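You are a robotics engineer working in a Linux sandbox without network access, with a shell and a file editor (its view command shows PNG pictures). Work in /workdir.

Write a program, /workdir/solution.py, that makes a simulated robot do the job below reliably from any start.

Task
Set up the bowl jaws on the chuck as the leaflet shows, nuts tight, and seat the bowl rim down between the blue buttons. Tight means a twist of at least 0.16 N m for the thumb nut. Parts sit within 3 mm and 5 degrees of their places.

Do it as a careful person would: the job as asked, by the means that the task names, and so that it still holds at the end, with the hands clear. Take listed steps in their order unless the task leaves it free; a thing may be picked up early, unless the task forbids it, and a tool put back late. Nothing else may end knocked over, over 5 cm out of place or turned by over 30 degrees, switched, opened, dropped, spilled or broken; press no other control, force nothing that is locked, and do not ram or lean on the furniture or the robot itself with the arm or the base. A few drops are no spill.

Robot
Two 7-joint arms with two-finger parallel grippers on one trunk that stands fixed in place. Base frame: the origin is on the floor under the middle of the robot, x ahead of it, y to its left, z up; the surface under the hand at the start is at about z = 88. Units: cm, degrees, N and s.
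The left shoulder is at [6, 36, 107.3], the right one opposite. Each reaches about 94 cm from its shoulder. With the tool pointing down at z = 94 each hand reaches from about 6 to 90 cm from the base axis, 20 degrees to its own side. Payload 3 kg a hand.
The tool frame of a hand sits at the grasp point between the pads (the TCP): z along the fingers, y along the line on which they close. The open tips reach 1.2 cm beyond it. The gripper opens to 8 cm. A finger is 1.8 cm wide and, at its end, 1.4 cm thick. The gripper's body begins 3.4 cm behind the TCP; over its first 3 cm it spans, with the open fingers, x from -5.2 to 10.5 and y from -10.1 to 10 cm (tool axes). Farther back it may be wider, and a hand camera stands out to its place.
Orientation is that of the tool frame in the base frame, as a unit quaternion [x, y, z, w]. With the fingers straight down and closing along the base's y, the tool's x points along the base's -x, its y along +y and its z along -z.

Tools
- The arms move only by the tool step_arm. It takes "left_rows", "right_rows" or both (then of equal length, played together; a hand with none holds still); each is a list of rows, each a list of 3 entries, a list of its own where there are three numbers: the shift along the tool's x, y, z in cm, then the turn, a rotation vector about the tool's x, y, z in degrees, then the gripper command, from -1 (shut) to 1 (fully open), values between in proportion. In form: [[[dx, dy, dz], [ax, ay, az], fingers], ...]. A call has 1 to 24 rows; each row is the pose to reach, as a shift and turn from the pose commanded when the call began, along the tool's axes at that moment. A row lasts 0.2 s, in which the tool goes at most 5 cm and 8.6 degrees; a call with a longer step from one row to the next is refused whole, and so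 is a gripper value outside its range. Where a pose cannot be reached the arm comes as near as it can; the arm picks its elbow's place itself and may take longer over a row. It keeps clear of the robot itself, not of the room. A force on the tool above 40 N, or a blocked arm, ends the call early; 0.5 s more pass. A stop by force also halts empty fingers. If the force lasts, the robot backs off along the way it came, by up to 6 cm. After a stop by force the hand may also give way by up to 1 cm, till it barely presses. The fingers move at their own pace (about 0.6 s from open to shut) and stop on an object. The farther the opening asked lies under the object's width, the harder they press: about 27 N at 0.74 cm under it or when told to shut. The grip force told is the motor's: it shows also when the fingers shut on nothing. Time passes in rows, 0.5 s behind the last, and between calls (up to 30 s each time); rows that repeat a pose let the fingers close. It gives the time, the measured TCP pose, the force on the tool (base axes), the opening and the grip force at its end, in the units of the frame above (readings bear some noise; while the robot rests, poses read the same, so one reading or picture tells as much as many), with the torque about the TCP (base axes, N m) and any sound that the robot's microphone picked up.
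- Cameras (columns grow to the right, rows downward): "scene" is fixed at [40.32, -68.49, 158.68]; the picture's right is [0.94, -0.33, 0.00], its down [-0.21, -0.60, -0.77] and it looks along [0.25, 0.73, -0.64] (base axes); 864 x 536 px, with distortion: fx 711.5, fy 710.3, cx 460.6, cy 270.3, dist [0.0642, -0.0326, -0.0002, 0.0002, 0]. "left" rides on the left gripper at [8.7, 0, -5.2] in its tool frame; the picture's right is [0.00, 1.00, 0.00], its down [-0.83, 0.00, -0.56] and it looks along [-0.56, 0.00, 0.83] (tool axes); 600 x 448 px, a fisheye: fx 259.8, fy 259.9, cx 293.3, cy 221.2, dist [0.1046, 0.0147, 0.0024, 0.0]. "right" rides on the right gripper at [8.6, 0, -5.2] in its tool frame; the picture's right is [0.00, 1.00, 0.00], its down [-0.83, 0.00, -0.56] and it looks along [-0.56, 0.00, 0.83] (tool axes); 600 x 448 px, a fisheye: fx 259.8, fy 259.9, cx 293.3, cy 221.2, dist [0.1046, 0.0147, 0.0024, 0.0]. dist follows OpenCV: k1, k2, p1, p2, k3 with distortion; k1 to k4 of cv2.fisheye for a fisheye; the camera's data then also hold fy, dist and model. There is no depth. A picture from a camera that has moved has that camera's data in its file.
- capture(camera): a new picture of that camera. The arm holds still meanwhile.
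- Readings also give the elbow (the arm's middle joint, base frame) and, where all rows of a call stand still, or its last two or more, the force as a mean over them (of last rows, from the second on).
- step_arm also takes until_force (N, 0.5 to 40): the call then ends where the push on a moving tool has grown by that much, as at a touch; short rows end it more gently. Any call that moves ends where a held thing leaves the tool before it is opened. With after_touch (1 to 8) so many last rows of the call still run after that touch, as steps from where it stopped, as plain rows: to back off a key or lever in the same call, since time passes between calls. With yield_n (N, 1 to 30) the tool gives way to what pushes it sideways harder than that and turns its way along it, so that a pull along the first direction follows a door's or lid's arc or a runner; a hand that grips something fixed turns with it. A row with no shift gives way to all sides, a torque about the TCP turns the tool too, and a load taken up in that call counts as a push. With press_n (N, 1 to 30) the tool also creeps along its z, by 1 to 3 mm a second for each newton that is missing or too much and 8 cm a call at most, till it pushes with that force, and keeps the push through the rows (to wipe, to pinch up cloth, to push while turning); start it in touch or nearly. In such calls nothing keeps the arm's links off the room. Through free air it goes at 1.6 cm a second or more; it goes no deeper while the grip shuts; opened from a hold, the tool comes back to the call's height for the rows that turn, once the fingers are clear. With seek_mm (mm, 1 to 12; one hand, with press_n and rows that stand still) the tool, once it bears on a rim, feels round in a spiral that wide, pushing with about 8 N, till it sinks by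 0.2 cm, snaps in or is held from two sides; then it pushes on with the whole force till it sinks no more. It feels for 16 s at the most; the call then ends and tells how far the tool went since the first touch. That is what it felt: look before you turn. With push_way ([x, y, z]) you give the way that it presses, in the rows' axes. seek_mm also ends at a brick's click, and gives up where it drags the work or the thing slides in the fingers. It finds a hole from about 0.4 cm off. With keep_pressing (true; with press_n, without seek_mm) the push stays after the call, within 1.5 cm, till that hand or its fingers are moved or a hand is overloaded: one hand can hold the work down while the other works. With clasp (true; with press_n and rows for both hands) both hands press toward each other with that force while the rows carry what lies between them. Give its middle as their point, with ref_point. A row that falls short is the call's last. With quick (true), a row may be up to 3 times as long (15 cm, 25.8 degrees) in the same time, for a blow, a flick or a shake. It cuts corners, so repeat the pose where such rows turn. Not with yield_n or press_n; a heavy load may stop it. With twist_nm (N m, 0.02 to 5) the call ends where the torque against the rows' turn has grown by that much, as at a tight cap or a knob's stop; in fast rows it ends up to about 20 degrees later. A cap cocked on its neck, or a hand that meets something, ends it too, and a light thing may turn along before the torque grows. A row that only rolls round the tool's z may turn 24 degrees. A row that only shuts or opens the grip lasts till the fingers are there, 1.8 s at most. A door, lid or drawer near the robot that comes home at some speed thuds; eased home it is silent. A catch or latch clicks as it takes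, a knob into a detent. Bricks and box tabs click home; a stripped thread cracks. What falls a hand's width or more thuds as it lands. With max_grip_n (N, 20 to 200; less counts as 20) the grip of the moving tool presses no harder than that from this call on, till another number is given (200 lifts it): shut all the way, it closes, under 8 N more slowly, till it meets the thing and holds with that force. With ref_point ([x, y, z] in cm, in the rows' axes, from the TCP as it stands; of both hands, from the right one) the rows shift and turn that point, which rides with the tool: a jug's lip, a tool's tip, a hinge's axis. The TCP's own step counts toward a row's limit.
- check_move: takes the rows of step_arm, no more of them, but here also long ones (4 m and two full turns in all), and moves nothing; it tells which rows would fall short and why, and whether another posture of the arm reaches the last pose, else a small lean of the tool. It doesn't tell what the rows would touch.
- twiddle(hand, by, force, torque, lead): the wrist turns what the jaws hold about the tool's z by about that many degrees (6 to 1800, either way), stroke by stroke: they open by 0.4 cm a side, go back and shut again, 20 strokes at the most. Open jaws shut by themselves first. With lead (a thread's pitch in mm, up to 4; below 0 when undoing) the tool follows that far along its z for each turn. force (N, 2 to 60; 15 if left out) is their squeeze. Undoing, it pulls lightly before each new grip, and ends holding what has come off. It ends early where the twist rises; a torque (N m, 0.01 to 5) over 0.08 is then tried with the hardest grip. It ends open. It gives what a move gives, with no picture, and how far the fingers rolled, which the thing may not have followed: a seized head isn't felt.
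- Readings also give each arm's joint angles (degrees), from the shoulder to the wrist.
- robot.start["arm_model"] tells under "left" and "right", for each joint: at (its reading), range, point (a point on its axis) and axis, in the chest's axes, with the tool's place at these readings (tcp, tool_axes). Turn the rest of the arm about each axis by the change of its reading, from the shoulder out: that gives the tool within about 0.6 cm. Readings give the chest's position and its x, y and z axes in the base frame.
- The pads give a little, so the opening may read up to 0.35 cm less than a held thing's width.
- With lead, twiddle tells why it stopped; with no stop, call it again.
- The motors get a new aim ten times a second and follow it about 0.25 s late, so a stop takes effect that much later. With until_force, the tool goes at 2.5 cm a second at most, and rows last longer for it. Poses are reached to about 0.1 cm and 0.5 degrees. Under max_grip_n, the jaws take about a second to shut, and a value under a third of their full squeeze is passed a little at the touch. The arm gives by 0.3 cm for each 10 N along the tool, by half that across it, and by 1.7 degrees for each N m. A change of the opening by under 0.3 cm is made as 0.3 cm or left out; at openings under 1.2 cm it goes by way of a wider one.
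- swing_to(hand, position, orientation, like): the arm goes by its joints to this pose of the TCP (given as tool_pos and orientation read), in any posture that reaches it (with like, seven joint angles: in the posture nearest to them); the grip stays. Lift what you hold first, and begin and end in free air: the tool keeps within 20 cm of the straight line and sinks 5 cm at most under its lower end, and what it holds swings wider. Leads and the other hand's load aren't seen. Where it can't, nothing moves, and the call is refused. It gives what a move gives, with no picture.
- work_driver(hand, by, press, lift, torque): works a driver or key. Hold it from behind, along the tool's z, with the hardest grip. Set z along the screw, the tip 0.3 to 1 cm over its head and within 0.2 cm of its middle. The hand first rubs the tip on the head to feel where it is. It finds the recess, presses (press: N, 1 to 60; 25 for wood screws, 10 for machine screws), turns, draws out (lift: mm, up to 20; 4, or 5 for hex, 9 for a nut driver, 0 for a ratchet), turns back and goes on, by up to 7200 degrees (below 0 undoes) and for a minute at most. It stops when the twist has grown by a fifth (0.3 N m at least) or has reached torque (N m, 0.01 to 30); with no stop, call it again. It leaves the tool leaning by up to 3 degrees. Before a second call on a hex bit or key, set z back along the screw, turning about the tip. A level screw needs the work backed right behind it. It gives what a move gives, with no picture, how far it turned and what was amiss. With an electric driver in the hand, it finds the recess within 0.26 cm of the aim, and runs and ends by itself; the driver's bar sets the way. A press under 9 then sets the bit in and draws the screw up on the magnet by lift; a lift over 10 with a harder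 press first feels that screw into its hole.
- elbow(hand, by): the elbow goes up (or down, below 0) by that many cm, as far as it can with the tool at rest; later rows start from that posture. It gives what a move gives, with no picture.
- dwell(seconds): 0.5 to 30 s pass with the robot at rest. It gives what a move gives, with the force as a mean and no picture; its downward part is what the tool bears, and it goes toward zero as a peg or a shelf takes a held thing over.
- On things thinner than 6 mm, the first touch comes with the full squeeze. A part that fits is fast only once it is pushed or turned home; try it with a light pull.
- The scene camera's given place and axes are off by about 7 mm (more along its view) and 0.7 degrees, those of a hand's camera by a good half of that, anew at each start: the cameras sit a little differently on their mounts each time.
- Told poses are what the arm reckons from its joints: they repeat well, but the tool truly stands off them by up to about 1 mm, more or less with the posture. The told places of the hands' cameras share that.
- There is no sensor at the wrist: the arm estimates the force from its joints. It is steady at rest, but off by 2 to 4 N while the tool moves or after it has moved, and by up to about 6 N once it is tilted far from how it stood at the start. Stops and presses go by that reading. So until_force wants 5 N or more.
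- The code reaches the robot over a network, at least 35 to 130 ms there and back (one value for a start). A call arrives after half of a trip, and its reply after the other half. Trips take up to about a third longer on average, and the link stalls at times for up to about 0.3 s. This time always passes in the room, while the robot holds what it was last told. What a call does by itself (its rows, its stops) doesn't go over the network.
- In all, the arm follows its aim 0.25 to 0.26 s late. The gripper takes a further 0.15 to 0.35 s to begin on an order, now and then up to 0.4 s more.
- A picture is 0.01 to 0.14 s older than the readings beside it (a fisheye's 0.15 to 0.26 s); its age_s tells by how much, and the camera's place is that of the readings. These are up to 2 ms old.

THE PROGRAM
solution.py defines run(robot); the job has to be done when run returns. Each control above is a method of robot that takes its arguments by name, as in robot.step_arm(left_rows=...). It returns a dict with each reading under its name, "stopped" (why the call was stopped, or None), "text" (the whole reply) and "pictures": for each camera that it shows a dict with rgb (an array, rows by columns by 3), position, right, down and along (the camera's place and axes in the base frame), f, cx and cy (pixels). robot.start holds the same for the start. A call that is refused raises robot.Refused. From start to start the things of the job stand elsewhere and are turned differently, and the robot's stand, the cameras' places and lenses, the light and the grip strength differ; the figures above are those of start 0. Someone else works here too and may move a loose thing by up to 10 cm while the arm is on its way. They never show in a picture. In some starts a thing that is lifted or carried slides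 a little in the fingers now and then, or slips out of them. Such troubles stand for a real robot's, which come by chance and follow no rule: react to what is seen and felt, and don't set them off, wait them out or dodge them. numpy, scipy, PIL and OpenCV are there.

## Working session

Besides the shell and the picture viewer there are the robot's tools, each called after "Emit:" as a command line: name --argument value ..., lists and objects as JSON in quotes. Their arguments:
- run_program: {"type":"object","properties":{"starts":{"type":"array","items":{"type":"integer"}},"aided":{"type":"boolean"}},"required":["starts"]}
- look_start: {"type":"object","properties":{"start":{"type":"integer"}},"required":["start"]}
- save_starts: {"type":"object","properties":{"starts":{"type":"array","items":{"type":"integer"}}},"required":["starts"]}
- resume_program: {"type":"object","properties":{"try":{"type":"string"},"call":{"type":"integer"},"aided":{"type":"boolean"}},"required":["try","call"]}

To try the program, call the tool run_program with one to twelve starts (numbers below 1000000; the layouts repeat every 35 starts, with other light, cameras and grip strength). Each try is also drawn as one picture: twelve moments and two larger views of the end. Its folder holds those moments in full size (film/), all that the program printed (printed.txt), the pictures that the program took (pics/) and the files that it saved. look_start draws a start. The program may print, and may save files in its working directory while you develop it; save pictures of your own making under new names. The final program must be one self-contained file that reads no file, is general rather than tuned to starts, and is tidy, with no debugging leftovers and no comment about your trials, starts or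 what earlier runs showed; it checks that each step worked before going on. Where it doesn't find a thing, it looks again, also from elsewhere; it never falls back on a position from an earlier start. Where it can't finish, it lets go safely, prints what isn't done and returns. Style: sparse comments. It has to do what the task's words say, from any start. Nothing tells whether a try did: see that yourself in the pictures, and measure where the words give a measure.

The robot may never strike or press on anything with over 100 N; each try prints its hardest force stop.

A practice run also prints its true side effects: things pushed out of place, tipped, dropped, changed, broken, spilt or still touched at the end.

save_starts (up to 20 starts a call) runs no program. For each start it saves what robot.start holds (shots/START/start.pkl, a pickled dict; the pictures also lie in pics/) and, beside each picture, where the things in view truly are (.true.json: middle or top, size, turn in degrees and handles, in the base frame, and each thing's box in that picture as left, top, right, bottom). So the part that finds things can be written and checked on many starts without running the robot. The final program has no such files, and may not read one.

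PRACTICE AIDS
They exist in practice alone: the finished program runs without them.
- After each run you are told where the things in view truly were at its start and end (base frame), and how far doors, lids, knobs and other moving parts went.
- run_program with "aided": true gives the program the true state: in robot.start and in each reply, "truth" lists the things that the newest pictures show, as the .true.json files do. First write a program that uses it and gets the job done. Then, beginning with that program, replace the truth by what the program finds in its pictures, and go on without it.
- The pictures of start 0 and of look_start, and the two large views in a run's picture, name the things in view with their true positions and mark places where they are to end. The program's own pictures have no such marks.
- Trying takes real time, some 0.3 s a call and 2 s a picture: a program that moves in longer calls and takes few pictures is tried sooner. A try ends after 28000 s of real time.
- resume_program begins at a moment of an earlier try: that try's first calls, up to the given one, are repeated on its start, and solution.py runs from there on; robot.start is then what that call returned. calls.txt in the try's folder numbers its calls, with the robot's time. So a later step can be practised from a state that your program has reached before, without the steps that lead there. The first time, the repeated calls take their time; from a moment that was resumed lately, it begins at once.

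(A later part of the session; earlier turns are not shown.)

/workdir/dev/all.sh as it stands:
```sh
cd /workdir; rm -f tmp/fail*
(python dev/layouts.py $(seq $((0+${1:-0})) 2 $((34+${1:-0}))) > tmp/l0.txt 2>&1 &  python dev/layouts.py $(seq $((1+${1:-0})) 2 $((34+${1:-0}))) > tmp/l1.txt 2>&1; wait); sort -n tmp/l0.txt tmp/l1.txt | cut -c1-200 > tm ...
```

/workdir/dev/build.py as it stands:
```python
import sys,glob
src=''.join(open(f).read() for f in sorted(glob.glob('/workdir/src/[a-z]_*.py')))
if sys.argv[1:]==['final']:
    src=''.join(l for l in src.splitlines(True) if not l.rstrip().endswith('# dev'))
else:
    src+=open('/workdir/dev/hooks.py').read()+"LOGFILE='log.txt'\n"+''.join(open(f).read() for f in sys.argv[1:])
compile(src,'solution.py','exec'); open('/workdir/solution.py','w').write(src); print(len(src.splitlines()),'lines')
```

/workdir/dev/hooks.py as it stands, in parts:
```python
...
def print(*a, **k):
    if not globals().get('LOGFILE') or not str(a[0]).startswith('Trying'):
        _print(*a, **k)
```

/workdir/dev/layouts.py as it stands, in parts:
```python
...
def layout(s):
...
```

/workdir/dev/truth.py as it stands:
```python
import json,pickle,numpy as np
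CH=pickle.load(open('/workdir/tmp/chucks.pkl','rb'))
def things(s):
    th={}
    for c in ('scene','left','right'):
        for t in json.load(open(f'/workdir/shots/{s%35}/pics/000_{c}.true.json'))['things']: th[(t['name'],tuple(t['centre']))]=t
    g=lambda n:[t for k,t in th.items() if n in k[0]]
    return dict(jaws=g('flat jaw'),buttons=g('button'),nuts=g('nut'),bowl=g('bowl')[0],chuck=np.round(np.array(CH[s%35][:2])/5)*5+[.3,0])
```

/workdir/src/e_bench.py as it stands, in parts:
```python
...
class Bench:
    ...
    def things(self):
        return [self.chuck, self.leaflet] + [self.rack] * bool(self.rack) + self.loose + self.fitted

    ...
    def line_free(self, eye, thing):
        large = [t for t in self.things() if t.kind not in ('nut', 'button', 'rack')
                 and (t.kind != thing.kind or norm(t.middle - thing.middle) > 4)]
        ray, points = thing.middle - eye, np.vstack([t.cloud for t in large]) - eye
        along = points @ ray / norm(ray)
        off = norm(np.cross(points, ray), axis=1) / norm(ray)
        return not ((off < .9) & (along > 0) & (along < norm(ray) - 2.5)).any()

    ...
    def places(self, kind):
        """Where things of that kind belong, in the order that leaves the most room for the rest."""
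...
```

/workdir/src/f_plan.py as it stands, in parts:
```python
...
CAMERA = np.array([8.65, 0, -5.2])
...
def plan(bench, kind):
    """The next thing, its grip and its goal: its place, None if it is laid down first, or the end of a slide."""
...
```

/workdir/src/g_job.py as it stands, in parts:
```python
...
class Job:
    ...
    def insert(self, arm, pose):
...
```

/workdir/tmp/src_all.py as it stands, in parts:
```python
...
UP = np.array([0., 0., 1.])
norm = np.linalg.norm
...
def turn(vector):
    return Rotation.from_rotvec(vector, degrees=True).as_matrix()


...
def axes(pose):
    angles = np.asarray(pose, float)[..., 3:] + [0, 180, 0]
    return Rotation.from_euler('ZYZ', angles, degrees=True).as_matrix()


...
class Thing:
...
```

```bash
cd /workdir && cp tmp/l.txt tmp/l_before.txt && timeout 570 sh dev/all.sh 70; diff tmp/l_before.txt tmp/l.txt | cut -c1-170 | head -30; wc -l tmp/l.txt
```

```text
2c2
< 71 | R0 L-8 L34e> R0 L-8e> L0 | R0 R0 R0 R0 | R0 R0 R8 R0 R0 R0 R0 R0 | R0 3s
---
> 71 | R0 L-8 L34e> R0 L-8e> L0 | R0 R0 R0 R0 | R8 R0 R8 R0 R0 R0 R0 R0 | R0 3s
5,6c5,6
< 74 | L0 L0 L0 L45 | R0/-5 R0/-2 R0 R-15> L0 | L-15 L-22 L0 L-15 L0 L0 L0 R0 | R-8 4s
< 75 | L0 L0 L0 L-22e> L0 | R0/-5 R0/-2 R0 R0 | L0 L0 L0 L-8 L0 R0 R-8 L40 | R-8 5s
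---
> 74 | L0 L0 L0 L45 | R0/-5 R0/-2 R0 R-15> L0 | L-15 L-22 L0 L-15 L0 R0 L0 R0 | R-8 4s
> 75 | L0 L0 L0 L-22e> L0 | R0/-5 R0/-2 R0 R0 | L0 L0 L0 L-8 L0 R0 R-8 L40 | R-8 6s
8c8
< 77 | L0 L0 L0 L0 | R0/-5 R0/-2 R0 R-22> L0 | L0 L-8 L0 L-8 L0 R-8 R0 L34 | R-8 4s
---
> 77 | L0 L0 L0 L0 | R0/-5 R0/-2 R0 R-22> L0 | L0 L-8 L0 L-8 L0 R-8 R0 L34 | R-8 5s
12,13c12,13
< 81 | L22 R-8 L-8> L0 L-22e> R0 | R0/-5 R0 R0 R0 | R15 R22 R0 R15 R0 R0 R0 R0 | R0 4s
< 82 | L0 L0 L0 L0 | R0/-5 R0/-2 R0 R0 | L0 L-8 L0 L-8 L0 L0 L0 R0 | R8 3s
---
> 81 | L22 R-8 L-8> L0 L-22e> R0 | R0/-5 R0 R0 R0 | R15 R22 R0 R15 R0 R0 R0 R0 | R0 3s
> 82 | L0 L0 L0 L0 | R0/-5 R0/-2 R0 R0 | L0 L-8 L0 L-8 L0 R0 L0 R0 | R8 3s
15c15
< 84 | L0 L0 L0 L-22e> L22 | R0/-5 R0/-2 R0 R0 | L0 L-8 L0 L-8 R0 R0 R-22 L22 | R8 8s
---
> 84 | L0 L0 L0 L-22e> L22 | R0/-5 R0/-2 R0 R0 | L0 L-8 L0 L-8 R0 R0 R-22 L22 | R8 7s
20,24c20,24
< 89 | L0 L0 L0 L-28e> L0 | L0 R0/-2 R0 R0 | L0 L0 L0 L8 R0 R-15 L34 L28 | R8 9s
< 90 | L0 L0 L0 L-22e> L22 | R0/-5 R0/-2 R0 R-35o> L0 | L-8 L-15 L0 L-8 L0 L0 L0 R0 | R-8 5s
< 91 | L-8 R0 L-15e> R0 L-22e> R0 | R0 R0 R0 R0 | R0 R8 R0 R0 R0 R0 R-8 L40 | R0 6s
< 92 | L0 L0 L0 L0 | R0 R0 R0 R0 | L0 L-8 R0 R8 R0 L22 L28 L34 | R0 9s
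< 93 | R0 L-8 L0 L-28e> R0 | R0 R0 R0 R-8> R0 | R0 R8 R0 R0 R-8 L28 L40 L50 | R0 12s
35 tmp/l.txt
```

```bash
cd /workdir && sed -i 's/ [0-9]*s$//' tmp/l_before.txt tmp/l.txt; diff tmp/l_before.txt tmp/l.txt | grep '^>' | cut -c1-150; grep -n '!\|FAIL\|None' tmp/l.txt | cut -c1-160
```

```text
> 71 | R0 L-8 L34e> R0 L-8e> L0 | R0 R0 R0 R0 | R8 R0 R8 R0 R0 R0 R0 R0 | R0
> 74 | L0 L0 L0 L45 | R0/-5 R0/-2 R0 R-15> L0 | L-15 L-22 L0 L-15 L0 R0 L0 R0 | R-8
> 82 | L0 L0 L0 L0 | R0/-5 R0/-2 R0 R0 | L0 L-8 L0 L-8 L0 R0 L0 R0 | R8
> 90 | L0 L0 L0 L-22e> L22 | R0/-5 R0/-2 R0 R-35o> L0 | L-8 L-15 L0 L-8 L0 R0 L0 R0 | R-8
> 91 | L-8 R0 L-15e> R0 L-22e> R0 | R0 R0 R0 R0 | R8 R8 R0 R0 R0 R0 R-8 L40 | R0
> 93 | R0 L-8 L0 L-28e> R0 | R0 R0 R0 R-8> R0 | R8 R8 R0 R0 R-8 L28 L40 L50 | R0
> 96 | L0 L0 L0 L-15e> L22 | R0/-5 R0/-2 R0 R0 | L-8 L-15 L0 L-8 L0 R0 L0 R0 | R-8
> 103 | L0 L0 L0 L-22e> L22 | R0/-5 R0/-2 R0 R0 | L-15 L-22 L0 L-8 L0 R0 L0 L0 | R-8
10:79 | L0 L0 L0 L15 | R0/-5 R0/-2 R0 R40>!C L0 | L8/-82 L0 L0 L-8 L0 R0 R-8 L28 | R8
```

```bash
cd /workdir && python dev/build.py final && awk 'length>120' solution.py | wc -l; grep -nE 'LOG|DUMP|SHOW|KEEP|NOTES|open\(' solution.py; python -m pyflakes solution.py 2>&1 | head; cp solution.py tmp/final_044.py; rm -rf tmp/src_044; cp -r src tmp/src_044
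```

```text
1495 lines
0
python3.13: No module named pyflakes
```

Emit:
run_program --starts '[185,186,187,188,189,190,191,192,193,194,195,196]'

```text
start 185: the program ran to its end; ended at 1426 s after 702 calls; force stops 0; side effects: none; picture: runs/044_start185/film.png
truly, at the start (base frame, cm): flat jaw middle [62.0, 45.6, 89.0], turned -90.0 degrees; flat jaw middle [62.7, 30.8, 89.0], turned -84.0 degrees; flat jaw middle [87.2, 46.2, 89.0], turned -90.0 degrees; flat jaw middle [85.3, 33.7, 89.0], turned -89.0 degrees; jaw button middle [57.1, 3.9, 90.0], turned 177.0 degrees; jaw button middle [56.8, -0.9, 90.0], turned 177.0 degrees; jaw button middle [56.5, -5.7, 90.0], turned 177.0 degrees; jaw button middle [56.2, -10.5, 90.0], turned 177.0 degrees; jaw button middle [61.9, 3.6, 90.0], turned 177.0 degrees; jaw button middle [61.6, -1.2, 90.0], turned 177.0 degrees; jaw button middle [61.3, -6.0, 90.0], turned 177.0 degrees; jaw button middle [61.0, -10.8, 90.0], turned 177.0 degrees; upturned cherry bowl middle [76.2, -5.7, 91.6], turned -179.0 degrees; thumb nut middle [60.7, -16.0, 88.6], turned 156.0 degrees; thumb nut middle [69.9, -20.3, 88.6], turned 153.0 degrees; thumb nut middle [76.9, -24.1, 88.6], turned -68.0 degrees
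truly, at the end (base frame, cm): flat jaw middle [76.9, 10.0, 97.9], turned 0.0 degrees; flat jaw middle [70.6, 16.3, 97.9], turned 90.0 degrees; flat jaw middle [64.3, 10.0, 97.9], turned 180.0 degrees; flat jaw middle [70.6, 3.6, 97.9], turned -90.0 degrees; jaw button middle [62.6, 13.3, 98.2], turned 164.0 degrees; jaw button middle [73.8, 2.0, 98.2], turned 171.0 degrees; jaw button middle [78.6, 6.6, 98.2], turned 140.0 degrees; jaw button middle [78.6, 13.3, 98.2], turned -141.0 degrees; jaw button middle [62.6, 6.7, 98.2], turned -170.0 degrees; jaw button middle [67.3, 2.0, 98.2], turned -152.0 degrees; jaw button middle [67.3, 18.0, 98.2], turned 116.0 degrees; jaw button middle [74.0, 18.0, 98.2], turned 152.0 degrees; upturned cherry bowl middle [70.6, 10.0, 101.3], turned 146.0 degrees
Jaws, nuts, buttons and bowl are in place.

start 186: the program ran to its end; ended at 1439 s after 680 calls; force stops 0; side effects: none; picture: runs/044_start186/film.png
truly, at the start (base frame, cm): flat jaw middle [65.7, 30.3, 89.0], turned -88.0 degrees; flat jaw middle [68.2, 12.0, 89.0], turned -103.0 degrees; flat jaw middle [86.1, 31.0, 89.0], turned -85.0 degrees; flat jaw middle [89.2, 10.4, 89.0], turned -96.0 degrees; jaw button middle [60.8, -21.2, 90.0], turned -170.0 degrees; jaw button middle [61.7, -26.0, 90.0], turned -170.0 degrees; jaw button middle [62.5, -30.7, 90.0], turned -170.0 degrees; jaw button middle [63.3, -35.4, 90.0], turned -170.0 degrees; jaw button middle [65.6, -20.4, 90.0], turned -170.0 degrees; jaw button middle [66.4, -25.2, 90.0], turned -170.0 degrees; jaw button middle [67.2, -29.9, 90.0], turned -170.0 degrees; jaw button middle [68.0, -34.6, 90.0], turned -170.0 degrees; upturned cherry bowl middle [81.2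, -26.1, 91.6], turned 173.0 degrees; thumb nut middle [65.7, -45.0, 88.6], turned 173.0 degrees; thumb nut middle [76.7, -42.4, 88.6], turned 58.0 degrees; thumb nut middle [81.5, -37.8, 88.6], turned 117.0 degrees
truly, at the end (base frame, cm): flat jaw middle [81.9, -5.0, 97.9], turned 1.0 degrees; flat jaw middle [75.6, -11.3, 97.9], turned -89.0 degrees; flat jaw middle [69.3, -4.9, 97.9], turned 179.0 degrees; flat jaw middle [75.6, 1.3, 97.9], turned 90.0 degrees; jaw button middle [67.6, -8.2, 98.2], turned -171.0 degrees; jaw button middle [67.6, -1.6, 98.2], turned -125.0 degrees; jaw button middle [72.3, 2.9, 98.2], turned -124.0 degrees; jaw button middle [72.4, -13.0, 98.2], turned -166.0 degrees; jaw button middle [79.0, -13.0, 98.2], turned 178.0 degrees; jaw button middle [83.6, -8.3, 98.2], turned -44.0 degrees; jaw button middle [83.5, -1.7, 98.2], turned -16.0 degrees; upturned cherry bowl middle [75.6, -5.0, 101.3], turned -179.0 degrees; button board middle [64.6, -28.2, 88.7], turned -80.0 degrees
Jaws, nuts, buttons and bowl are in place.

start 187: the program ran to its end; ended at 1308 s after 641 calls; force stops 0; side effects: none; picture: runs/044_start187/film.png
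truly, at the start (base frame, cm): flat jaw middle [64.4, 39.0, 89.0], turned -92.0 degrees; flat jaw middle [62.9, 21.4, 89.0], turned -102.0 degrees; flat jaw middle [83.9, 42.6, 89.0], turned -91.0 degrees; flat jaw middle [83.8, 29.4, 89.0], turned -91.0 degrees; jaw button middle [54.9, -10.8, 90.0], turned -177.0 degrees; jaw button middle [55.2, -15.6, 90.0], turned -177.0 degrees; jaw button middle [55.5, -20.4, 90.0], turned -177.0 degrees; jaw button middle [55.7, -25.1, 90.0], turned -177.0 degrees; jaw button middle [59.7, -10.5, 90.0], turned -177.0 degrees; jaw button middle [60.0, -15.3, 90.0], turned -177.0 degrees; jaw button middle [60.2, -20.1, 90.0], turned -177.0 degrees; jaw button middle [60.5, -24.9, 90.0], turned -177.0 degrees; upturned cherry bowl middle [76.8, -18.3, 91.6], turned -177.0 degrees; thumb nut middle [61.0, -35.2, 88.6], turned -161.0 degrees; thumb nut middle [73.4, -36.1, 88.6], turned 163.0 degrees; thumb nut middle [81.6, -35.4, 88.6], turned -157.0 degrees
truly, at the end (base frame, cm): flat jaw middle [70.6, 11.2, 97.9], turned 90.0 degrees; flat jaw middle [76.9, 5.0, 97.9], turned 1.0 degrees; flat jaw middle [64.3, 4.9, 97.9], turned -180.0 degrees; flat jaw middle [70.6, -1.4, 97.9], turned -90.0 degrees; jaw button middle [62.7, 1.6, 98.2], turned -162.0 degrees; jaw button middle [62.6, 8.2, 98.2], turned -147.0 degrees; jaw button middle [67.3, 12.9, 98.2], turned -142.0 degrees; jaw button middle [67.3, -3.0, 98.2], turned 176.0 degrees; jaw button middle [73.9, -3.0, 98.2], turned -146.0 degrees; jaw button middle [78.6, 1.7, 98.2], turned -147.0 degrees; jaw button middle [78.5, 8.2, 98.2], turned -158.0 degrees; upturned cherry bowl middle [70.6, 5.0, 101.3], turned -70.0 degrees
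Trying again: a jaw is not where it was.
Jaws, nuts, buttons and bowl are in place.

start 188: the program ran to its end; ended at 1350 s after 666 calls; force stops 0; side effects: none; picture: runs/044_start188/film.png
truly, at the start (base frame, cm): flat jaw middle [62.3, 42.1, 89.0], turned -86.0 degrees; flat jaw middle [62.5, 25.2, 89.0], turned 35.0 degrees; flat jaw middle [81.4, 42.5, 89.0], turned -87.0 degrees; flat jaw middle [82.5, 27.5, 89.0], turned -107.0 degrees; jaw button middle [54.5, -8.8, 90.0], turned -175.0 degrees; jaw button middle [55.0, -13.5, 90.0], turned -175.0 degrees; jaw button middle [55.4, -18.3, 90.0], turned -175.0 degrees; jaw button middle [55.8, -23.1, 90.0], turned -175.0 degrees; jaw button middle [59.3, -8.3, 90.0], turned -175.0 degrees; jaw button middle [59.7, -13.1, 90.0], turned -175.0 degrees; jaw button middle [60.2, -17.9, 90.0], turned -175.0 degrees; jaw button middle [60.6, -22.7, 90.0], turned -175.0 degrees; upturned cherry bowl middle [73.7, -11.6, 91.6], turned -180.0 degrees; thumb nut middle [71.3, -35.3, 88.6], turned -152.0 degrees; thumb nut middle [73.6, -24.1, 88.6], turned -19.0 degrees; thumb nut middle [68.7, -28.2, 88.6], turned -160.0 degrees
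truly, at the end (base frame, cm): flat jaw middle [70.6, 11.3, 97.9], turned 90.0 degrees; flat jaw middle [76.9, 5.0, 97.9], turned -1.0 degrees; flat jaw middle [70.6, -1.4, 97.9], turned -89.0 degrees; flat jaw middle [64.3, 5.0, 97.9], turned 180.0 degrees; jaw button middle [73.9, -2.9, 98.2], turned -176.0 degrees; jaw button middle [62.6, 8.3, 98.2], turned -146.0 degrees; jaw button middle [67.3, 12.9, 98.2], turned -141.0 degrees; jaw button middle [67.3, -3.0, 98.2], turned 179.0 degrees; jaw button middle [62.6, 1.7, 98.2], turned -166.0 degrees; jaw button middle [78.6, 1.7, 98.2], turned -176.0 degrees; upturned cherry bowl middle [70.6, 5.0, 101.3], turned 167.0 degrees
Jaws, nuts, buttons and bowl are in place.

start 189: the program ran to its end; ended at 1377 s after 678 calls; force stops 0; side effects: none; picture: runs/044_start189/film.png
truly, at the start (base frame, cm): flat jaw middle [63.1, 41.9, 89.0], turned -96.0 degrees; flat jaw middle [62.2, 26.3, 89.0], turned -115.0 degrees; flat jaw middle [90.6, 41.7, 89.0], turned -91.0 degrees; flat jaw middle [82.8, 25.9, 89.0], turned -95.0 degrees; jaw button middle [60.0, -6.7, 90.0], turned 171.0 degrees; jaw button middle [59.3, -11.5, 90.0], turned 171.0 degrees; jaw button middle [58.5, -16.2, 90.0], turned 171.0 degrees; jaw button middle [57.8, -20.9, 90.0], turned 171.0 degrees; jaw button middle [64.7, -7.4, 90.0], turned 171.0 degrees; jaw button middle [64.0, -12.2, 90.0], turned 171.0 degrees; jaw button middle [63.3, -16.9, 90.0], turned 171.0 degrees; jaw button middle [62.6, -21.7, 90.0], turned 171.0 degrees; upturned cherry bowl middle [77.1, -19.0, 91.6], turned 180.0 degrees; thumb nut middle [67.1, -35.6, 88.6], turned -40.0 degrees; thumb nut middle [60.7, -34.4,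 88.6], turned -149.0 degrees; thumb nut middle [66.9, -30.3, 88.6], turned 162.0 degrees
truly, at the end (base frame, cm): flat jaw middle [70.6, 11.3, 97.9], turned 90.0 degrees; flat jaw middle [76.9, 5.0, 97.9], turned 0.0 degrees; flat jaw middle [64.3, 5.0, 97.9], turned -180.0 degrees; flat jaw middle [70.6, -1.4, 97.9], turned -90.0 degrees; jaw button middle [62.7, 1.7, 98.2], turned -148.0 degrees; jaw button middle [62.6, 8.3, 98.2], turned -145.0 degrees; jaw button middle [67.4, 12.9, 98.2], turned -163.0 degrees; jaw button middle [73.9, 13.0, 98.2], turned -122.0 degrees; jaw button middle [67.3, -3.0, 98.2], turned -155.0 degrees; jaw button middle [73.9, -3.0, 98.2], turned -172.0 degrees; jaw button middle [78.7, 1.7, 98.2], turned -167.0 degrees; jaw button middle [78.6, 8.3, 98.2], turned -178.0 degrees; upturned cherry bowl middle [70.5, 5.0, 101.3], turned -73.0 degrees
Jaws, nuts, buttons and bowl are in place.

start 190: the program ran to its end; ended at 1507 s after 766 calls; force stops 0; side effects: none; picture: runs/044_start190/film.png
truly, at the start (base frame, cm): flat jaw middle [65.5, 50.6, 89.0], turned -87.0 degrees; flat jaw middle [68.4, 30.8, 89.0], turned -75.0 degrees; flat jaw middle [92.1, 51.4, 89.0], turned -91.0 degrees; flat jaw middle [94.3, 37.1, 89.0], turned -95.0 degrees; jaw button middle [63.9, 4.9, 90.0], turned 179.0 degrees; jaw button middle [63.9, 0.1, 90.0], turned 179.0 degrees; jaw button middle [63.8, -4.7, 90.0], turned 179.0 degrees; jaw button middle [63.8, -9.5, 90.0], turned 179.0 degrees; jaw button middle [68.7, 4.9, 90.0], turned 179.0 degrees; jaw button middle [68.7, 0.1, 90.0], turned 179.0 degrees; jaw button middle [68.6, -4.7, 90.0], turned 179.0 degrees; jaw button middle [68.6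, -9.5, 90.0], turned 179.0 degrees; upturned cherry bowl middle [80.6, -10.2, 91.6], turned -177.0 degrees; thumb nut middle [69.3, -17.4, 88.6], turned 81.0 degrees; thumb nut middle [66.3, -24.0, 88.6], turned 164.0 degrees; thumb nut middle [73.9, -22.3, 88.6], turned -161.0 degrees
truly, at the end (base frame, cm): flat jaw middle [81.9, 14.9, 97.9], turned 0.0 degrees; flat jaw middle [75.6, 21.3, 97.9], turned 90.0 degrees; flat jaw middle [75.6, 8.6, 97.9], turned -90.0 degrees; flat jaw middle [69.3, 15.0, 97.9], turned -180.0 degrees; jaw button middle [67.7, 11.6, 98.2], turned -123.0 degrees; jaw button middle [67.7, 18.2, 98.2], turned 128.0 degrees; jaw button middle [72.3, 22.9, 98.2], turned -137.0 degrees; jaw button middle [72.3, 7.0, 98.2], turned -144.0 degrees; jaw button middle [78.9, 7.0, 98.2], turned 132.0 degrees; jaw button middle [83.5, 11.6, 98.2], turned 127.0 degrees; upturned cherry bowl middle [75.6, 15.0, 101.3], turned -159.0 degrees
Jaws, nuts, buttons and bowl are in place.

start 191: the program ran to its end; ended at 1467 s after 723 calls; force stops 0; side effects: none; picture: runs/044_start191/film.png
truly, at the start (base frame, cm): flat jaw middle [63.3, 36.3, 89.0], turned -85.0 degrees; flat jaw middle [62.8, 13.7, 89.0], turned -78.0 degrees; flat jaw middle [84.4, 36.8, 89.0], turned -90.0 degrees; flat jaw middle [88.0, 19.1, 89.0], turned -104.0 degrees; jaw button middle [56.0, -13.5, 90.0], turned -166.0 degrees; jaw button middle [57.2, -18.2, 90.0], turned -166.0 degrees; jaw button middle [58.4, -22.8, 90.0], turned -166.0 degrees; jaw button middle [59.6, -27.5, 90.0], turned -166.0 degrees; jaw button middle [60.7, -12.3, 90.0], turned -166.0 degrees; jaw button middle [61.9, -17.0, 90.0], turned -166.0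 degrees; jaw button middle [63.1, -21.6, 90.0], turned -166.0 degrees; jaw button middle [64.3, -26.3, 90.0], turned -166.0 degrees; upturned cherry bowl middle [77.0, -21.2, 91.6], turned 179.0 degrees; thumb nut middle [56.6, -33.5, 88.6], turned -167.0 degrees; thumb nut middle [57.8, -39.2, 88.6], turned 10.0 degrees; thumb nut middle [77.6, -36.9, 88.6], turned -154.0 degrees
truly, at the end (base frame, cm): flat jaw middle [76.9, -0.1, 97.9], turned 0.0 degrees; flat jaw middle [70.6, 6.2, 97.9], turned 90.0 degrees; flat jaw middle [70.6, -6.4, 97.9], turned -90.0 degrees; flat jaw middle [64.3, 0.0, 97.9], turned 180.0 degrees; jaw button middle [73.9, -8.1, 98.2], turned 162.0 degrees; jaw button middle [62.7, 3.3, 98.2], turned -126.0 degrees; jaw button middle [67.3, 7.9, 98.2], turned -135.0 degrees; jaw button middle [74.0, 7.8, 98.2], turned 4.0 degrees; jaw button middle [67.3, -8.0, 98.2], turned -125.0 degrees; jaw button middle [62.6, -3.3, 98.2], turned -161.0 degrees; jaw button middle [78.6, -3.4, 98.2], turned -51.0 degrees; jaw button middle [78.6, 3.2, 98.2], turned -17.0 degrees; upturned cherry bowl middle [70.6, -0.2, 101.3], turned -167.0 degrees; thumb nut middle [74.9, 0.0, 99.5], turned 3.0 degrees; thumb nut middle [70.6, -4.3, 99.5], turned 164.0 degrees; thumb nut middle [70.6, 4.3, 99.5], turned -9.0 degrees
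Trying again: a jaw slipped out of the fingers.
Trying again: a jaw slipped out of the fingers.
Jaws, nuts, buttons and bowl are in place.

start 192: the program ran to its end; ended at 1598 s after 707 calls; force stops 0; side effects: none; picture: runs/044_start192/film.png
truly, at the start (base frame, cm): flat jaw middle [63.3, 38.7, 89.0], turned -92.0 degrees; flat jaw middle [64.2, 23.9, 89.0], turned -91.0 degrees; flat jaw middle [88.0, 40.6, 89.0], turned -99.0 degrees; flat jaw middle [90.4, 24.9, 89.0], turned -91.0 degrees; jaw button middle [55.4, -7.3, 90.0], turned -172.0 degrees; jaw button middle [56.1, -12.1, 90.0], turned -172.0 degrees; jaw button middle [56.7, -16.9, 90.0], turned -172.0 degrees; jaw button middle [57.4, -21.6, 90.0], turned -172.0 degrees; jaw button middle [60.2, -6.7, 90.0], turned -172.0 degrees; jaw button middle [60.8, -11.4, 90.0], turned -172.0 degrees; jaw button middle [61.5, -16.2, 90.0], turned -172.0 degrees; jaw button middle [62.1, -20.9, 90.0], turned -172.0 degrees; upturned cherry bowl middle [74.9, -16.5, 91.6], turned 177.0 degrees; thumb nut middle [63.1, -33.5, 88.6], turned -162.0 degrees; thumb nut middle [61.4, -28.4, 88.6], turned 8.0 degrees; thumb nut middle [74.7, -32.7, 88.6], turned 165.0 degrees
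truly, at the end (base frame, cm): flat jaw middle [76.9, 5.1, 97.9], turned 0.0 degrees; flat jaw middle [70.6, 11.3, 97.9], turned 90.0 degrees; flat jaw middle [70.7, -1.3, 97.9], turned -90.0 degrees; flat jaw middle [64.3, 5.0, 97.9], turned 180.0 degrees; jaw button middle [54.9, -6.5, 90.0], turned -174.0 degrees; jaw button middle [55.4, -11.2, 90.0], turned -176.0 degrees; jaw button middle [55.9, -16.0, 90.0], turned -175.0 degrees; jaw button middle [56.3, -20.8, 90.0], turned -171.0 degrees; jaw button middle [59.7, -6.0, 90.0], turned -176.0 degrees; jaw button middle [60.2, -10.8, 90.0], turned -174.0 degrees; jaw button middle [60.6, -15.5, 90.0], turned -174.0 degrees; jaw button middle [73.9, 13.0, 98.2], turned -142.0 degrees; upturned cherry bowl middle [74.9, -16.5, 91.6], turned 177.0 degrees; thumb nut middle [74.9, 5.0, 99.5], turned 11.0 degrees; thumb nut middle [66.3, 5.0, 99.5], turned 82.0 degrees; thumb nut middle [70.6, 9.3, 99.5], turned -37.0 degrees
Trying again: a nut slipped out of the fingers.
Trying again: a nut is not where it was.
Trying again: a nut is not where it was.
Trying again: a nut is not where it was.
Trying again: a button is not where it was.
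Trying again: a button is not where it was.
Trying again: a button is not where it was.
Trying again: a button is not where it was.
Trying again: a button is not where it was.
Trying again: a button is not where it was.
Trying again: a button is not where it was.
Trying again: a button is not where it was.
Stopped: too many tries. Not fitted: 7 x button, 1 x bowl

start 193: the program ran to its end; ended at 1487 s after 734 calls; force stops 0; side effects: none; picture: runs/044_start193/film.png
truly, at the start (base frame, cm): flat jaw middle [64.0, 52.9, 89.0], turned -92.0 degrees; flat jaw middle [62.2, 38.4, 89.0], turned -81.0 degrees; flat jaw middle [84.9, 51.2, 89.0], turned -102.0 degrees; flat jaw middle [84.8, 37.4, 89.0], turned -93.0 degrees; jaw button middle [54.6, -0.1, 90.0], turned -171.0 degrees; jaw button middle [55.3, -4.8, 90.0], turned -171.0 degrees; jaw button middle [56.1, -9.5, 90.0], turned -171.0 degrees; jaw button middle [56.9, -14.3, 90.0], turned -171.0 degrees; jaw button middle [59.3, 0.7, 90.0], turned -171.0 degrees; jaw button middle [60.1, -4.0, 90.0], turned -171.0 degrees; jaw button middle [60.9, -8.7, 90.0], turned -171.0 degrees; jaw button middle [61.6, -13.5, 90.0], turned -171.0 degrees; upturned cherry bowl middle [75.4, -9.5, 91.6], turned 175.0 degrees; thumb nut middle [56.3, -21.4, 88.6], turned -163.0 degrees; thumb nut middle [70.5, -24.4, 88.6], turned -62.0 degrees; thumb nut middle [78.7, -25.5, 88.6], turned 151.0 degrees
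truly, at the end (base frame, cm): flat jaw middle [70.5, 21.3, 97.9], turned 90.0 degrees; flat jaw middle [76.9, 14.9, 97.9], turned -1.0 degrees; flat jaw middle [64.3, 15.0, 97.9], turned 180.0 degrees; flat jaw middle [70.6, 8.7, 97.9], turned -90.0 degrees; jaw button middle [73.8, 7.0, 98.2], turned -118.0 degrees; jaw button middle [62.7, 18.3, 98.2], turned -143.0 degrees; jaw button middle [67.2, 22.9, 98.2], turned -137.0 degrees; jaw button middle [73.8, 22.9, 98.2], turned -98.0 degrees; jaw button middle [67.3, 7.0, 98.2], turned 79.0 degrees; jaw button middle [62.7, 11.7, 98.2], turned 161.0 degrees; jaw button middle [78.5, 11.6, 98.2], turned -139.0 degrees; jaw button middle [78.6, 18.2, 98.2], turned -124.0 degrees; upturned cherry bowl middle [70.5, 15.0, 101.3], turned 159.0 degrees
Trying again: a nut slipped out of the fingers.
Jaws, nuts, buttons and bowl are in place.

start 194: the program ran to its end; ended at 1347 s after 677 calls; force stops 0; side effects: none; picture: runs/044_start194/film.png
truly, at the start (base frame, cm): flat jaw middle [61.1, 40.5, 89.0], turned -92.0 degrees; flat jaw middle [62.3, 24.4, 89.0], turned 119.0 degrees; flat jaw middle [93.2, 39.3, 89.0], turned -90.0 degrees; flat jaw middle [82.6, 25.6, 89.0], turned -96.0 degrees; jaw button middle [59.9, -5.1, 90.0], turned 167.0 degrees; jaw button middle [58.9, -9.8, 90.0], turned 167.0 degrees; jaw button middle [57.8, -14.4, 90.0], turned 167.0 degrees; jaw button middle [56.8, -19.1, 90.0], turned 167.0 degrees; jaw button middle [64.6, -6.1, 90.0], turned 167.0 degrees; jaw button middle [63.5, -10.8, 90.0], turned 167.0 degrees; jaw button middle [62.5, -15.5, 90.0], turned 167.0 degrees; jaw button middle [61.4, -20.2, 90.0], turned 167.0 degrees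; upturned cherry bowl middle [77.1, -19.0, 91.6], turned -180.0 degrees; thumb nut middle [55.2, -26.3, 88.6], turned -174.0 degrees; thumb nut middle [62.3, -30.1, 88.6], turned 152.0 degrees; thumb nut middle [66.7, -35.1, 88.6], turned -145.0 degrees
truly, at the end (base frame, cm): flat jaw middle [76.9, 5.0, 97.9], turned 0.0 degrees; flat jaw middle [70.6, 11.3, 97.9], turned 89.0 degrees; flat jaw middle [64.3, 5.1, 97.9], turned 180.0 degrees; flat jaw middle [70.6, -1.3, 97.9], turned -90.0 degrees; jaw button middle [62.6, 1.8, 98.2], turned -173.0 degrees; jaw button middle [62.7, 8.3, 98.2], turned -159.0 degrees; jaw button middle [67.4, 13.0, 98.2], turned -158.0 degrees; jaw button middle [73.9, 13.0, 98.2], turned -126.0 degrees; jaw button middle [67.3, -2.9, 98.2], turned -165.0 degrees; jaw button middle [73.8, -2.9, 98.2], turned 169.0 degrees; jaw button middle [78.5, 1.8, 98.2], turned 53.0 degrees; jaw button middle [78.6, 8.3, 98.2], turned -153.0 degrees; upturned cherry bowl middle [70.5, 5.1, 101.3], turned -72.0 degrees
Jaws, nuts, buttons and bowl are in place.

start 195: the program ran to its end; ended at 1336 s after 667 calls; force stops 0; side effects: none; picture: runs/044_start195/film.png
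truly, at the start (base frame, cm): flat jaw middle [63.0, 40.8, 89.0], turned -80.0 degrees; flat jaw middle [62.3, 24.8, 89.0], turned -68.0 degrees; flat jaw middle [91.9, 40.2, 89.0], turned -80.0 degrees; flat jaw middle [82.1, 26.4, 89.0], turned -90.0 degrees; jaw button middle [57.2, -13.1, 90.0], turned 178.0 degrees; jaw button middle [57.0, -17.9, 90.0], turned 178.0 degrees; jaw button middle [56.8, -22.7, 90.0], turned 178.0 degrees; jaw button middle [56.6, -27.5, 90.0], turned 178.0 degrees; jaw button middle [62.0, -13.3, 90.0], turned 178.0 degrees; jaw button middle [61.8, -18.1, 90.0], turned 178.0 degrees; jaw button middle [61.6, -22.8, 90.0], turned 178.0 degrees; jaw button middle [61.4, -27.6, 90.0], turned 178.0 degrees; upturned cherry bowl middle [76.4, -14.0, 91.6], turned 174.0 degrees; thumb nut middle [72.6, -36.7, 88.6], turned 155.0 degrees; thumb nut middle [63.6, -35.9, 88.6], turned -177.0 degrees; thumb nut middle [76.0, -31.2, 88.6], turned 70.0 degrees
truly, at the end (base frame, cm): flat jaw middle [70.6, 11.3, 97.9], turned 90.0 degrees; flat jaw middle [76.9, 5.0, 97.9], turned 0.0 degrees; flat jaw middle [64.3, 5.0, 97.9], turned 180.0 degrees; flat jaw middle [70.6, -1.3, 97.9], turned -90.0 degrees; jaw button middle [62.7, 1.7, 98.2], turned -178.0 degrees; jaw button middle [62.7, 8.3, 98.2], turned -153.0 degrees; jaw button middle [67.3, 12.9, 98.2], turned -147.0 degrees; jaw button middle [73.9, 13.0, 98.2], turned -161.0 degrees; jaw button middle [67.3, -2.9, 98.2], turned -178.0 degrees; jaw button middle [73.9, -3.0, 98.2], turned -150.0 degrees; jaw button middle [78.5, 1.7, 98.2], turned -152.0 degrees; jaw button middle [78.5, 8.3, 98.2], turned -163.0 degrees; upturned cherry bowl middle [70.7, 5.1, 101.3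], turned -179.0 degrees
Jaws, nuts, buttons and bowl are in place.

start 196: the program ran to its end; ended at 1358 s after 667 calls; force stops 0; side effects: none; picture: runs/044_start196/film.png
truly, at the start (base frame, cm): flat jaw middle [61.1, 30.6, 89.0], turned -98.0 degrees; flat jaw middle [63.2, 14.7, 89.0], turned -98.0 degrees; flat jaw middle [89.0, 30.8, 89.0], turned -104.0 degrees; flat jaw middle [91.1, 15.4, 89.0], turned -94.0 degrees; jaw button middle [56.6, -16.5, 90.0], turned -170.0 degrees; jaw button middle [57.4, -21.2, 90.0], turned -170.0 degrees; jaw button middle [58.2, -25.9, 90.0], turned -170.0 degrees; jaw button middle [59.0, -30.7, 90.0], turned -170.0 degrees; jaw button middle [61.3, -15.7, 90.0], turned -170.0 degrees; jaw button middle [62.1, -20.4, 90.0], turned -170.0 degrees; jaw button middle [62.9, -25.1, 90.0], turned -170.0 degrees; jaw button middle [63.8, -29.9, 90.0], turned -170.0 degrees; upturned cherry bowl middle [76.6, -28.7, 91.6], turned 176.0 degrees; thumb nut middle [68.2, -40.3, 88.6], turned 103.0 degrees; thumb nut middle [74.0, -46.3, 88.6], turned -156.0 degrees; thumb nut middle [72.2, -40.1, 88.6], turned -173.0 degrees
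truly, at the end (base frame, cm): flat jaw middle [76.9, -5.0, 97.9], turned 0.0 degrees; flat jaw middle [70.6, -11.3, 97.9], turned -89.0 degrees; flat jaw middle [70.6, 1.3, 97.9], turned 90.0 degrees; flat jaw middle [64.3, -5.1, 97.9], turned -180.0 degrees; jaw button middle [73.9, -13.0, 98.2], turned 153.0 degrees; jaw button middle [62.6, -1.8, 98.2], turned -134.0 degrees; jaw button middle [67.3, 2.9, 98.2], turned -122.0 degrees; jaw button middle [73.9, 2.9, 98.2], turned -65.0 degrees; jaw button middle [67.3, -13.0, 98.2], turned 176.0 degrees; jaw button middle [62.6, -8.4, 98.2], turned -180.0 degrees; jaw button middle [78.6, -8.3, 98.2], turned -179.0 degrees; jaw button middle [78.6, -1.7, 98.2], turned -25.0 degrees; upturned cherry bowl middle [70.7, -5.0, 101.3], turned 78.0 degrees; thumb nut middle [74.9, -5.0, 99.5], turned -92.0 degrees; thumb nut middle [70.6, -0.7, 99.5], turned 37.0 degrees; thumb nut middle [70.6, -9.3, 99.5], turned -14.0 degrees
truly, parts that move: top far drawer unit drawer slides from 0 (shut) to 445 (open) mm: 0 at the start, 0 to 0 on the way, 0 at the end
Jaws, nuts, buttons and bowl are in place.
```

```bash
cd /workdir && cat tmp/pl.py tmp/mt.py; ls runs/044_start192/pics | wc -l; python tmp/pl.py 044_start192 100 2>&1 | tail -62 | cut -c1-100
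```

```text
import json,glob,sys
d=sys.argv[1]; n=int(sys.argv[2])
fs=[f for f in sorted(glob.glob(f'/workdir/runs/{d}/pics/*.json')) if 'true' not in f]
for f in fs[-n:]:
    j=json.load(open(f)); print(f.split('/')[-1][:-5],[round(x) for x in j['position']],end=' | ')
print()
import cv2,numpy as np,sys,glob
d=f'/workdir/runs/{sys.argv[1]}/pics/'; ims=[]
for n in sys.argv[2:]:
    f=glob.glob(d+n+'_*.png')[0]; im=cv2.imread(f)[20:400,50:550]; cv2.putText(im,f.split('/')[-1][:-4],(5,20),0,.7,(0,255,255),2); ims.append(im)
while len(ims)%3: ims.append(ims[0]*0)
cv2.imwrite('/workdir/tmp/z.png',np.vstack([np.hstack(ims[i:i+3]) for i in range(0,len(ims),3)]))
176
000_left [48, 25, 132] | 000_right [41, -27, 132] | 000_scene [46, -70, 167] | 004_right [59, -25, 1
```

```bash
cd /workdir && python tmp/pl.py 044_start192 100 | fold -w 4000 | sed 's/_right/r/g; s/_left/l/g; s/, /,/g' | cut -c1-2600
```

```text
000l [48,25,132] | 000r [41,-27,132] | 000_scene [46,-70,167] | 004r [59,-25,115] | 006r [59,-25,102] | 009r [73,-32,102] | 011r [73,-32,115] | 014r [70,-6,111] | 017r [62,9,111] | 022l [59,35,115] | 025l [59,35,102] | 028l [73,42,102] | 030l [73,42,115] | 033l [70,16,111] | 036l [62,1,111] | 040l [63,50,99] | 050l [66,5,109] | 057l [66,5,109] | 063l [64,17,99] | 073l [71,18,109] | 080l [71,18,109] | 086l [79,45,96] | 090l [79,45,96] | 106l [68,35,99] | 114l [71,9,109] | 121l [71,9,109] | 126l [95,28,103] | 130l [95,28,103] | 147l [56,28,96] | 155l [57,5,107] | 161l [57,5,107] | 165l [70,16,111] | 167l [62,1,111] | 173r [88,-31,106] | 177r [54,-33,98] | 183r [54,-33,109] | 185r [88,-31,106] | 189r [61,-15,106] | 192r [55,-36,98] | 201r [81,11,109] | 294r [72,-4,107] | 298r [88,-31,106] | 302r [68,-38,98] | 310r [76,15,108] | 395r [68,1,108] | 399r [88,-31,106] | 402r [85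,-35,93] | 406r [85,-35,93] | 421l [56,12,108] | 429l [68,-7,108] | 499l [64,-4,108] | 504l [54,-17,95] | 507l [53,-16,106] | 511r [68,-30,106] | 515l [54,-17,94] | 518l [53,-16,106] | 522r [68,-30,106] | 527l [68,-25,101] | 532l [67,-24,112] | 536r [62,-11,106] | 541l [55,-20,94] | 544l [55,-20,106] | 548r [73,-19,106] | 554l [70,-24,101] | 559l [70,-24,101] | 573r [56,-1,108] | 581r [72,11,108] | 664r [62,-2,108] | 671l [70,16,111] | 673l [62,2,111] | 676l [54,-13,100] | 681r [57,-29,107] | 686l [54,-15,99] | 693l [65,14,106] | 699l [65,14,107] | 703l [54,-22,98] | 709r [64,-18,108] | 715l [54,-8,99] | 720r [58,-24,108] | 724l [53,-13,100] | 730r [69,-19,107] | 735l [55,-3,99] | 739r [56,-20,107] | 744l [47,-9,99] | 748l [63,-4,108] | 754l [53,-16,100] | 759r [67,-6,107] | 765l [66,-4,103] | 
```

```bash
cd /workdir && python tmp/mt.py 044_start192 189 504 515 527 541 554
```

```text
(no output)
```

View /workdir/tmp/z.png

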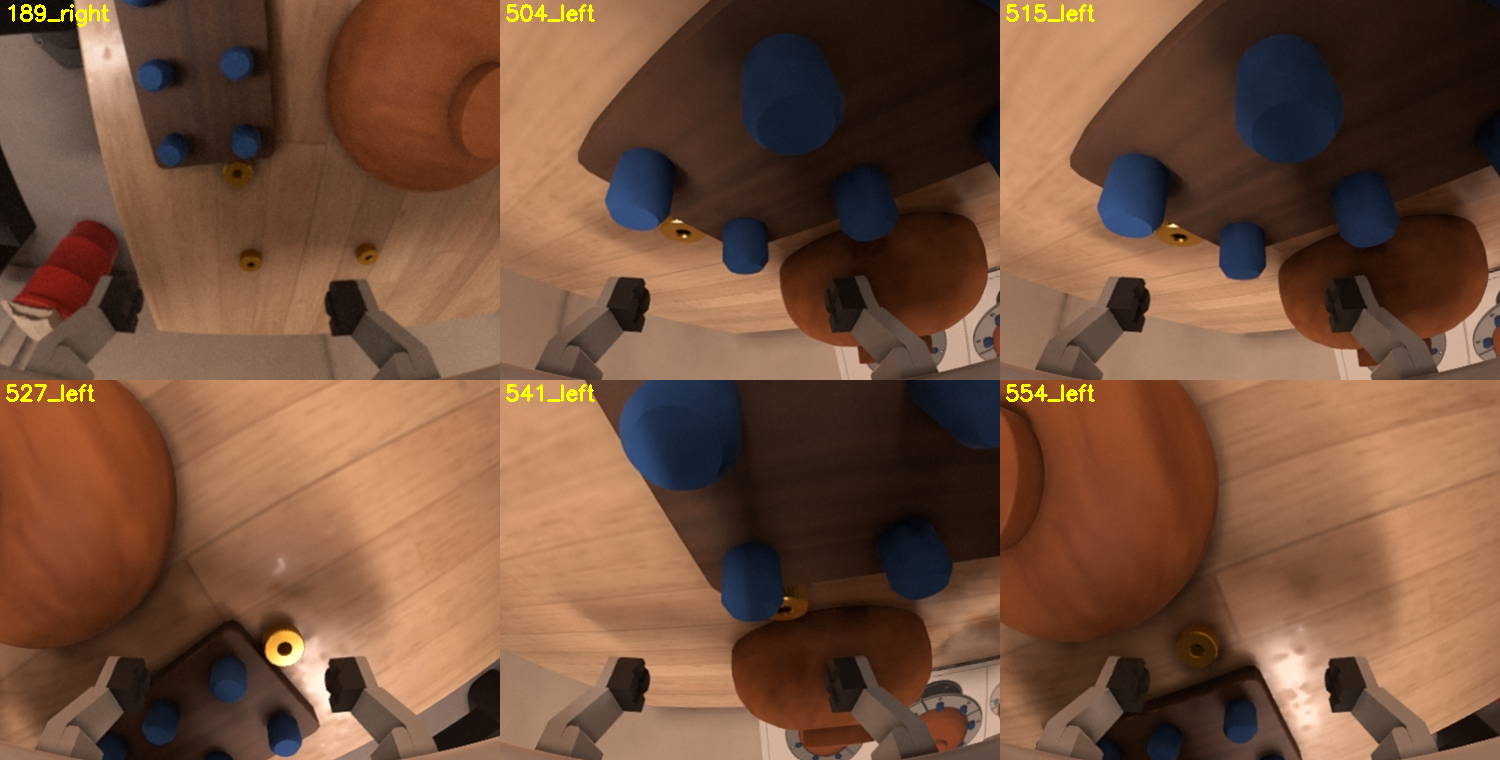

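```bash
cd /workdir && cat dev/layouts.py | head -60; cat dev/kit.py | head -30
```

```text
import sys; sys.path.insert(0,'/workdir/dev')
from kit import *
from truth import things
def layout(s):
    f=f'/workdir/tmp/lay{s}.pkl'; T=things(s)
    if not os.path.exists(f):
        S=start(s); V=[]
        for h in ('left','right'):
            e=Eye(); v=View(S['pictures'][h],e,(np.array(S[h+'_tool_pos']),Rotation.from_quat(S[h+'_orientation']).as_matrix()),8.); e.wood=wood_colour(v); V.append(v)
        c=find_chuck(V); l=find_leaflet(V,c); B=Bench(c,l); B.discover('nut',V[1:])
        pickle.dump((l.p-c.p,l.yaw,l.score,[n.p for n in B.loose]),open(f,'wb'))
    d,yaw,sc,nuts=pickle.load(open(f,'rb'))
    c=Thing('chuck',(T['chuck'][0]+.27,T['chuck'][1],TABLE)); B=Bench(c,Thing('leaflet',c.p+d,turn(UP*yaw)))
    for t in T['jaws']: B.loose.append(Thing('jaw',np.r_[t['centre'][:2],TABLE]-polar(6.3,t['yaw']),turn(UP*t['yaw'])))
    for t in T['buttons']:
        if t['tilt']<10: B.loose.append(Thing('button',(*t['centre'][:2],RACK)))
        else:
            a=t['yaw']+90
            B.loose.append(with_middle('button',np.r_[t['centre'][:2],TABLE+.88]+polar(.35,a),turn(UP*a)@turn([0,90,0])))
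    N=[np.r_[t['centre'][:2],TABLE] for t in T['nuts']]; N+=[p for p in nuts if min(norm(p-q) for q in N)>2.5]
    N=[p+[.5,-.25,0] if p[0]>89 else p for p in N]
    B.loose+=[Thing('nut',p) for p in N[:4]]+[Thing('bowl',(*T['bowl']['centre'][:2],TABLE))]
    B.take_stock(); return B
if __name__=='__main__':
    for s in map(int,sys.argv[1:]):
        B=layout(s%35)
        if s>=35:
            r=np.random.default_rng(s); B.loose=[t.nudged(np.r_[r.normal(0,.12,2),0],UP*r.normal(0,.7)) for t in B.loose]
        t0=time.time(); out=[]; last={1:np.array([38.,46,120,0,0,0]),-1:np.array([38.,-46,120,0,0,0])}; home=dict(last)
        for kind in COUNT:
            out.append('|')
            while B.vacant(kind) and any(t.kind==kind for t in B.loose):
                p=plan(B,kind)
                if not p: pickle.dump((B,kind),open(f'/workdir/tmp/fail{s}{kind}.pkl','wb')); out.append('FAIL'+str([t.p.round() for t in B.loose if t.kind==kind])); B.fitted+=B.vacant(kind); B.loose=[t for t in B.loose if t.kind!=kind]; break
                if not p[1].width: out.append('DRAG'+str(p[1].pose.round())); p[0].p=p[0].p+np.r_[(p[2].pose-p[1].pose)[:2],0]; continue
                t,g,place=p; load=taken(t,g.pose[:3],axes(g.pose)); op=g.opening; note=''
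                if not Room(B,-g.side,.25).crossing(last[-g.side],home[-g.side],4): note+='!H'
                last[-g.side]=home[-g.side]
                if not Room(B,g.side,.25).crossing(last[g.side],g.way[2],op): note+='!A'
                B.loose.remove(t)
                for m in CLEARANCES:
                    P=Planner(B,m); seat=P.seat(g.side,load,place) if place else P.lay_down(g.side,load,g.width,B.vacant(kind))
                    if seat: break
                if not seat: out.append('!NOSEAT'+str(t.p.round())); B.loose.append(t); pickle.dump((B,kind),open(f'/workdir/tmp/fail{s}{kind}.pkl','wb')); B.loose.remove(t); B.fitted.append(B.vacant(kind)[0]); continue
                if not Room(B,g.side,.25).crossing(g.way[2],seat.way[2],op,load): note+='!C'
                last[g.side]=seat.way[2]
                if not seat.place: out.append('TOPPLE'+str(t.p.round())); B.fitted.append(B.vacant(kind)[0]); continue
                (B.fitted if place else B.loose).append(seat.place)
                out.append('LR'[g.side<0]+f'{g.pose[4]:.0f}'+(f'/{seat.pose[4]:.0f}' if abs(seat.pose[4]-g.pose[4])>1 else '')+('e' if 4<g.width<4.5 else '')+('o' if g.opening>7 else '')+('' if place else '>')+('m'*CLEARANCES.index(m))+note)
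        print(s,' '.join(out),f'{time.time()-t0:.0f}s',flush=True)
import sys,json,glob,pickle,os,time,re
import numpy as np, cv2
import __main__
def source():
    return ''.join(open(f).read() for f in sorted(glob.glob('/workdir/src/[a-z]_*.py')))
open('/workdir/tmp/src_all.py','w').write(source()); exec(compile(source(),'/workdir/tmp/src_all.py','exec'),globals()); exec(open('/workdir/dev/hooks.py').read(),globals())
MOUNT_R=np.array([[0,1,0],[-.8257,0,-.5641],[-.5641,0,.8257]]).T
def loadview(path,eye,width=8.):
    p=json.load(open(path[:-4]+'.json')); p['rgb']=cv2.imread(path)[:,:,::-1].copy()
    return mkview(p,eye,width)
def mkview(p,eye,width=8.):
    R=np.array([p[k] for k in ('right','down','along')]).T@MOUNT_R.T
    return View(p,eye,(np.array(p['position'])-R@[8.65,0,-5.2],R),width)
def save(n,im): cv2.imwrite(n,np.ascontiguousarray(im[:,:,::-1]))
def tile(ims,cols):
    h=max(i.shape[0] for i in ims); w=max(i.shape[1] for i in ims)
    ims=[cv2.copyMakeBorder(i,0,h-i.shape[0],0,w-i.shape[1],0) for i in ims]
    while len(ims)%cols: ims.append(ims[0]*0)
    return np.vstack([np.hstack(ims[i:i+cols]) for i in range(0,len(ims),cols)])
def overlay(v,things,size=400,pad=12,text='',img=None):
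    things=things if isinstance(things,list) else [things]
    P=[visible_edges(v,t)[0] for t in things]; P=np.vstack(P)
    if not len(P): P=things[0].cloud
    uv=v.project(P); rgb=v.picture['rgb'] if img is None else img
    lo=np.clip(uv.min(0)-pad,0,[590,440]).astype(int); hi=np.clip(uv.max(0)+pad,lo+5,[600,448]).astype(int)
    k=size/max(hi-lo); im=cv2.resize(rgb[lo[1]:hi[1],lo[0]:hi[0]],None,fx=k,fy=k,interpolation=cv2.INTER_CUBIC)
    for p in (uv-lo+.5)*k-.5: cv2.circle(im,tuple(np.round(p).astype(int).tolist()),1,(0,255,0),-1)
    cv2.putText(im,text,(3,14),0,.45,(255,255,0),1)
    return im
def show(t): return f'{t.kind} p={t.p.round(2)} yaw={t.yaw:.1f} lean={t.lean:.1f} s={t.score:.2f}'
```

```bash
cd /workdir && cat > dev/byrack.py <<'EOF'
import sys; sys.path.insert(0,'/workdir/dev')
from layouts import *
for s in map(int,sys.argv[1:]):
    out=[]; t0=time.time()
    for x,y in [(1.5,-10.6),(-2,-10.6),(1.5,10.6),(-2,10.6),(5.7,-7),(5.7,0),(5.7,7),(-5.7,-4)]:
        B=layout(s%35); B.fitted+=B.places('jaw'); B.loose=[t for t in B.loose if t.kind not in('jaw','nut')]
        B.fitted+=B.places('nut')[:3]
        R=B.rack.R if B.rack.R[0,0]>0 else B.rack.R@turn(UP*180)
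        n=Thing('nut',B.rack.p+R@[x,y,0])
        if min(cKDTree(t.cloud).query(n.cloud)[0].min() for t in B.things() if t.kind!='rack')<.2: out.append('-'); continue
        B.loose.append(n); p=plan(B,'nut')
        if not p: out.append('FAIL'); continue
        t,g,place=p
        out.append(('DRAG' if not g.width else '')+'LR'[g.side<0]+f'{g.pose[4]:.0f}'+('' if place else '>')+('s' if .3<norm(g.pose[:2]-n.p[:2])<.7 else '')+('' if B.line_free(g.way[0][:3]+axes(g.pose)@CAMERA,t) else 'b'))
    print(s,' '.join(out),f'{time.time()-t0:.0f}s',flush=True)
EOF
(timeout 500 python dev/byrack.py 17 10 11 > tmp/b0.txt 2>&1 & timeout 500 python dev/byrack.py 15 23 3 > tmp/b1.txt 2>&1; wait); cat tmp/b0.txt tmp/b1.txt
```

```text
17 R-28>s R0 L34>b R40> R-8> FAIL L34>b L-28>s 86s
10 R-28>s L28>s FAIL FAIL L-22> FAIL FAIL L-28>s 320s
11 R0 R0 R-22> R40> R0 R-8> R-22> R0 20s
15 R-28> L22> FAIL FAIL - FAIL FAIL L0 251s
```

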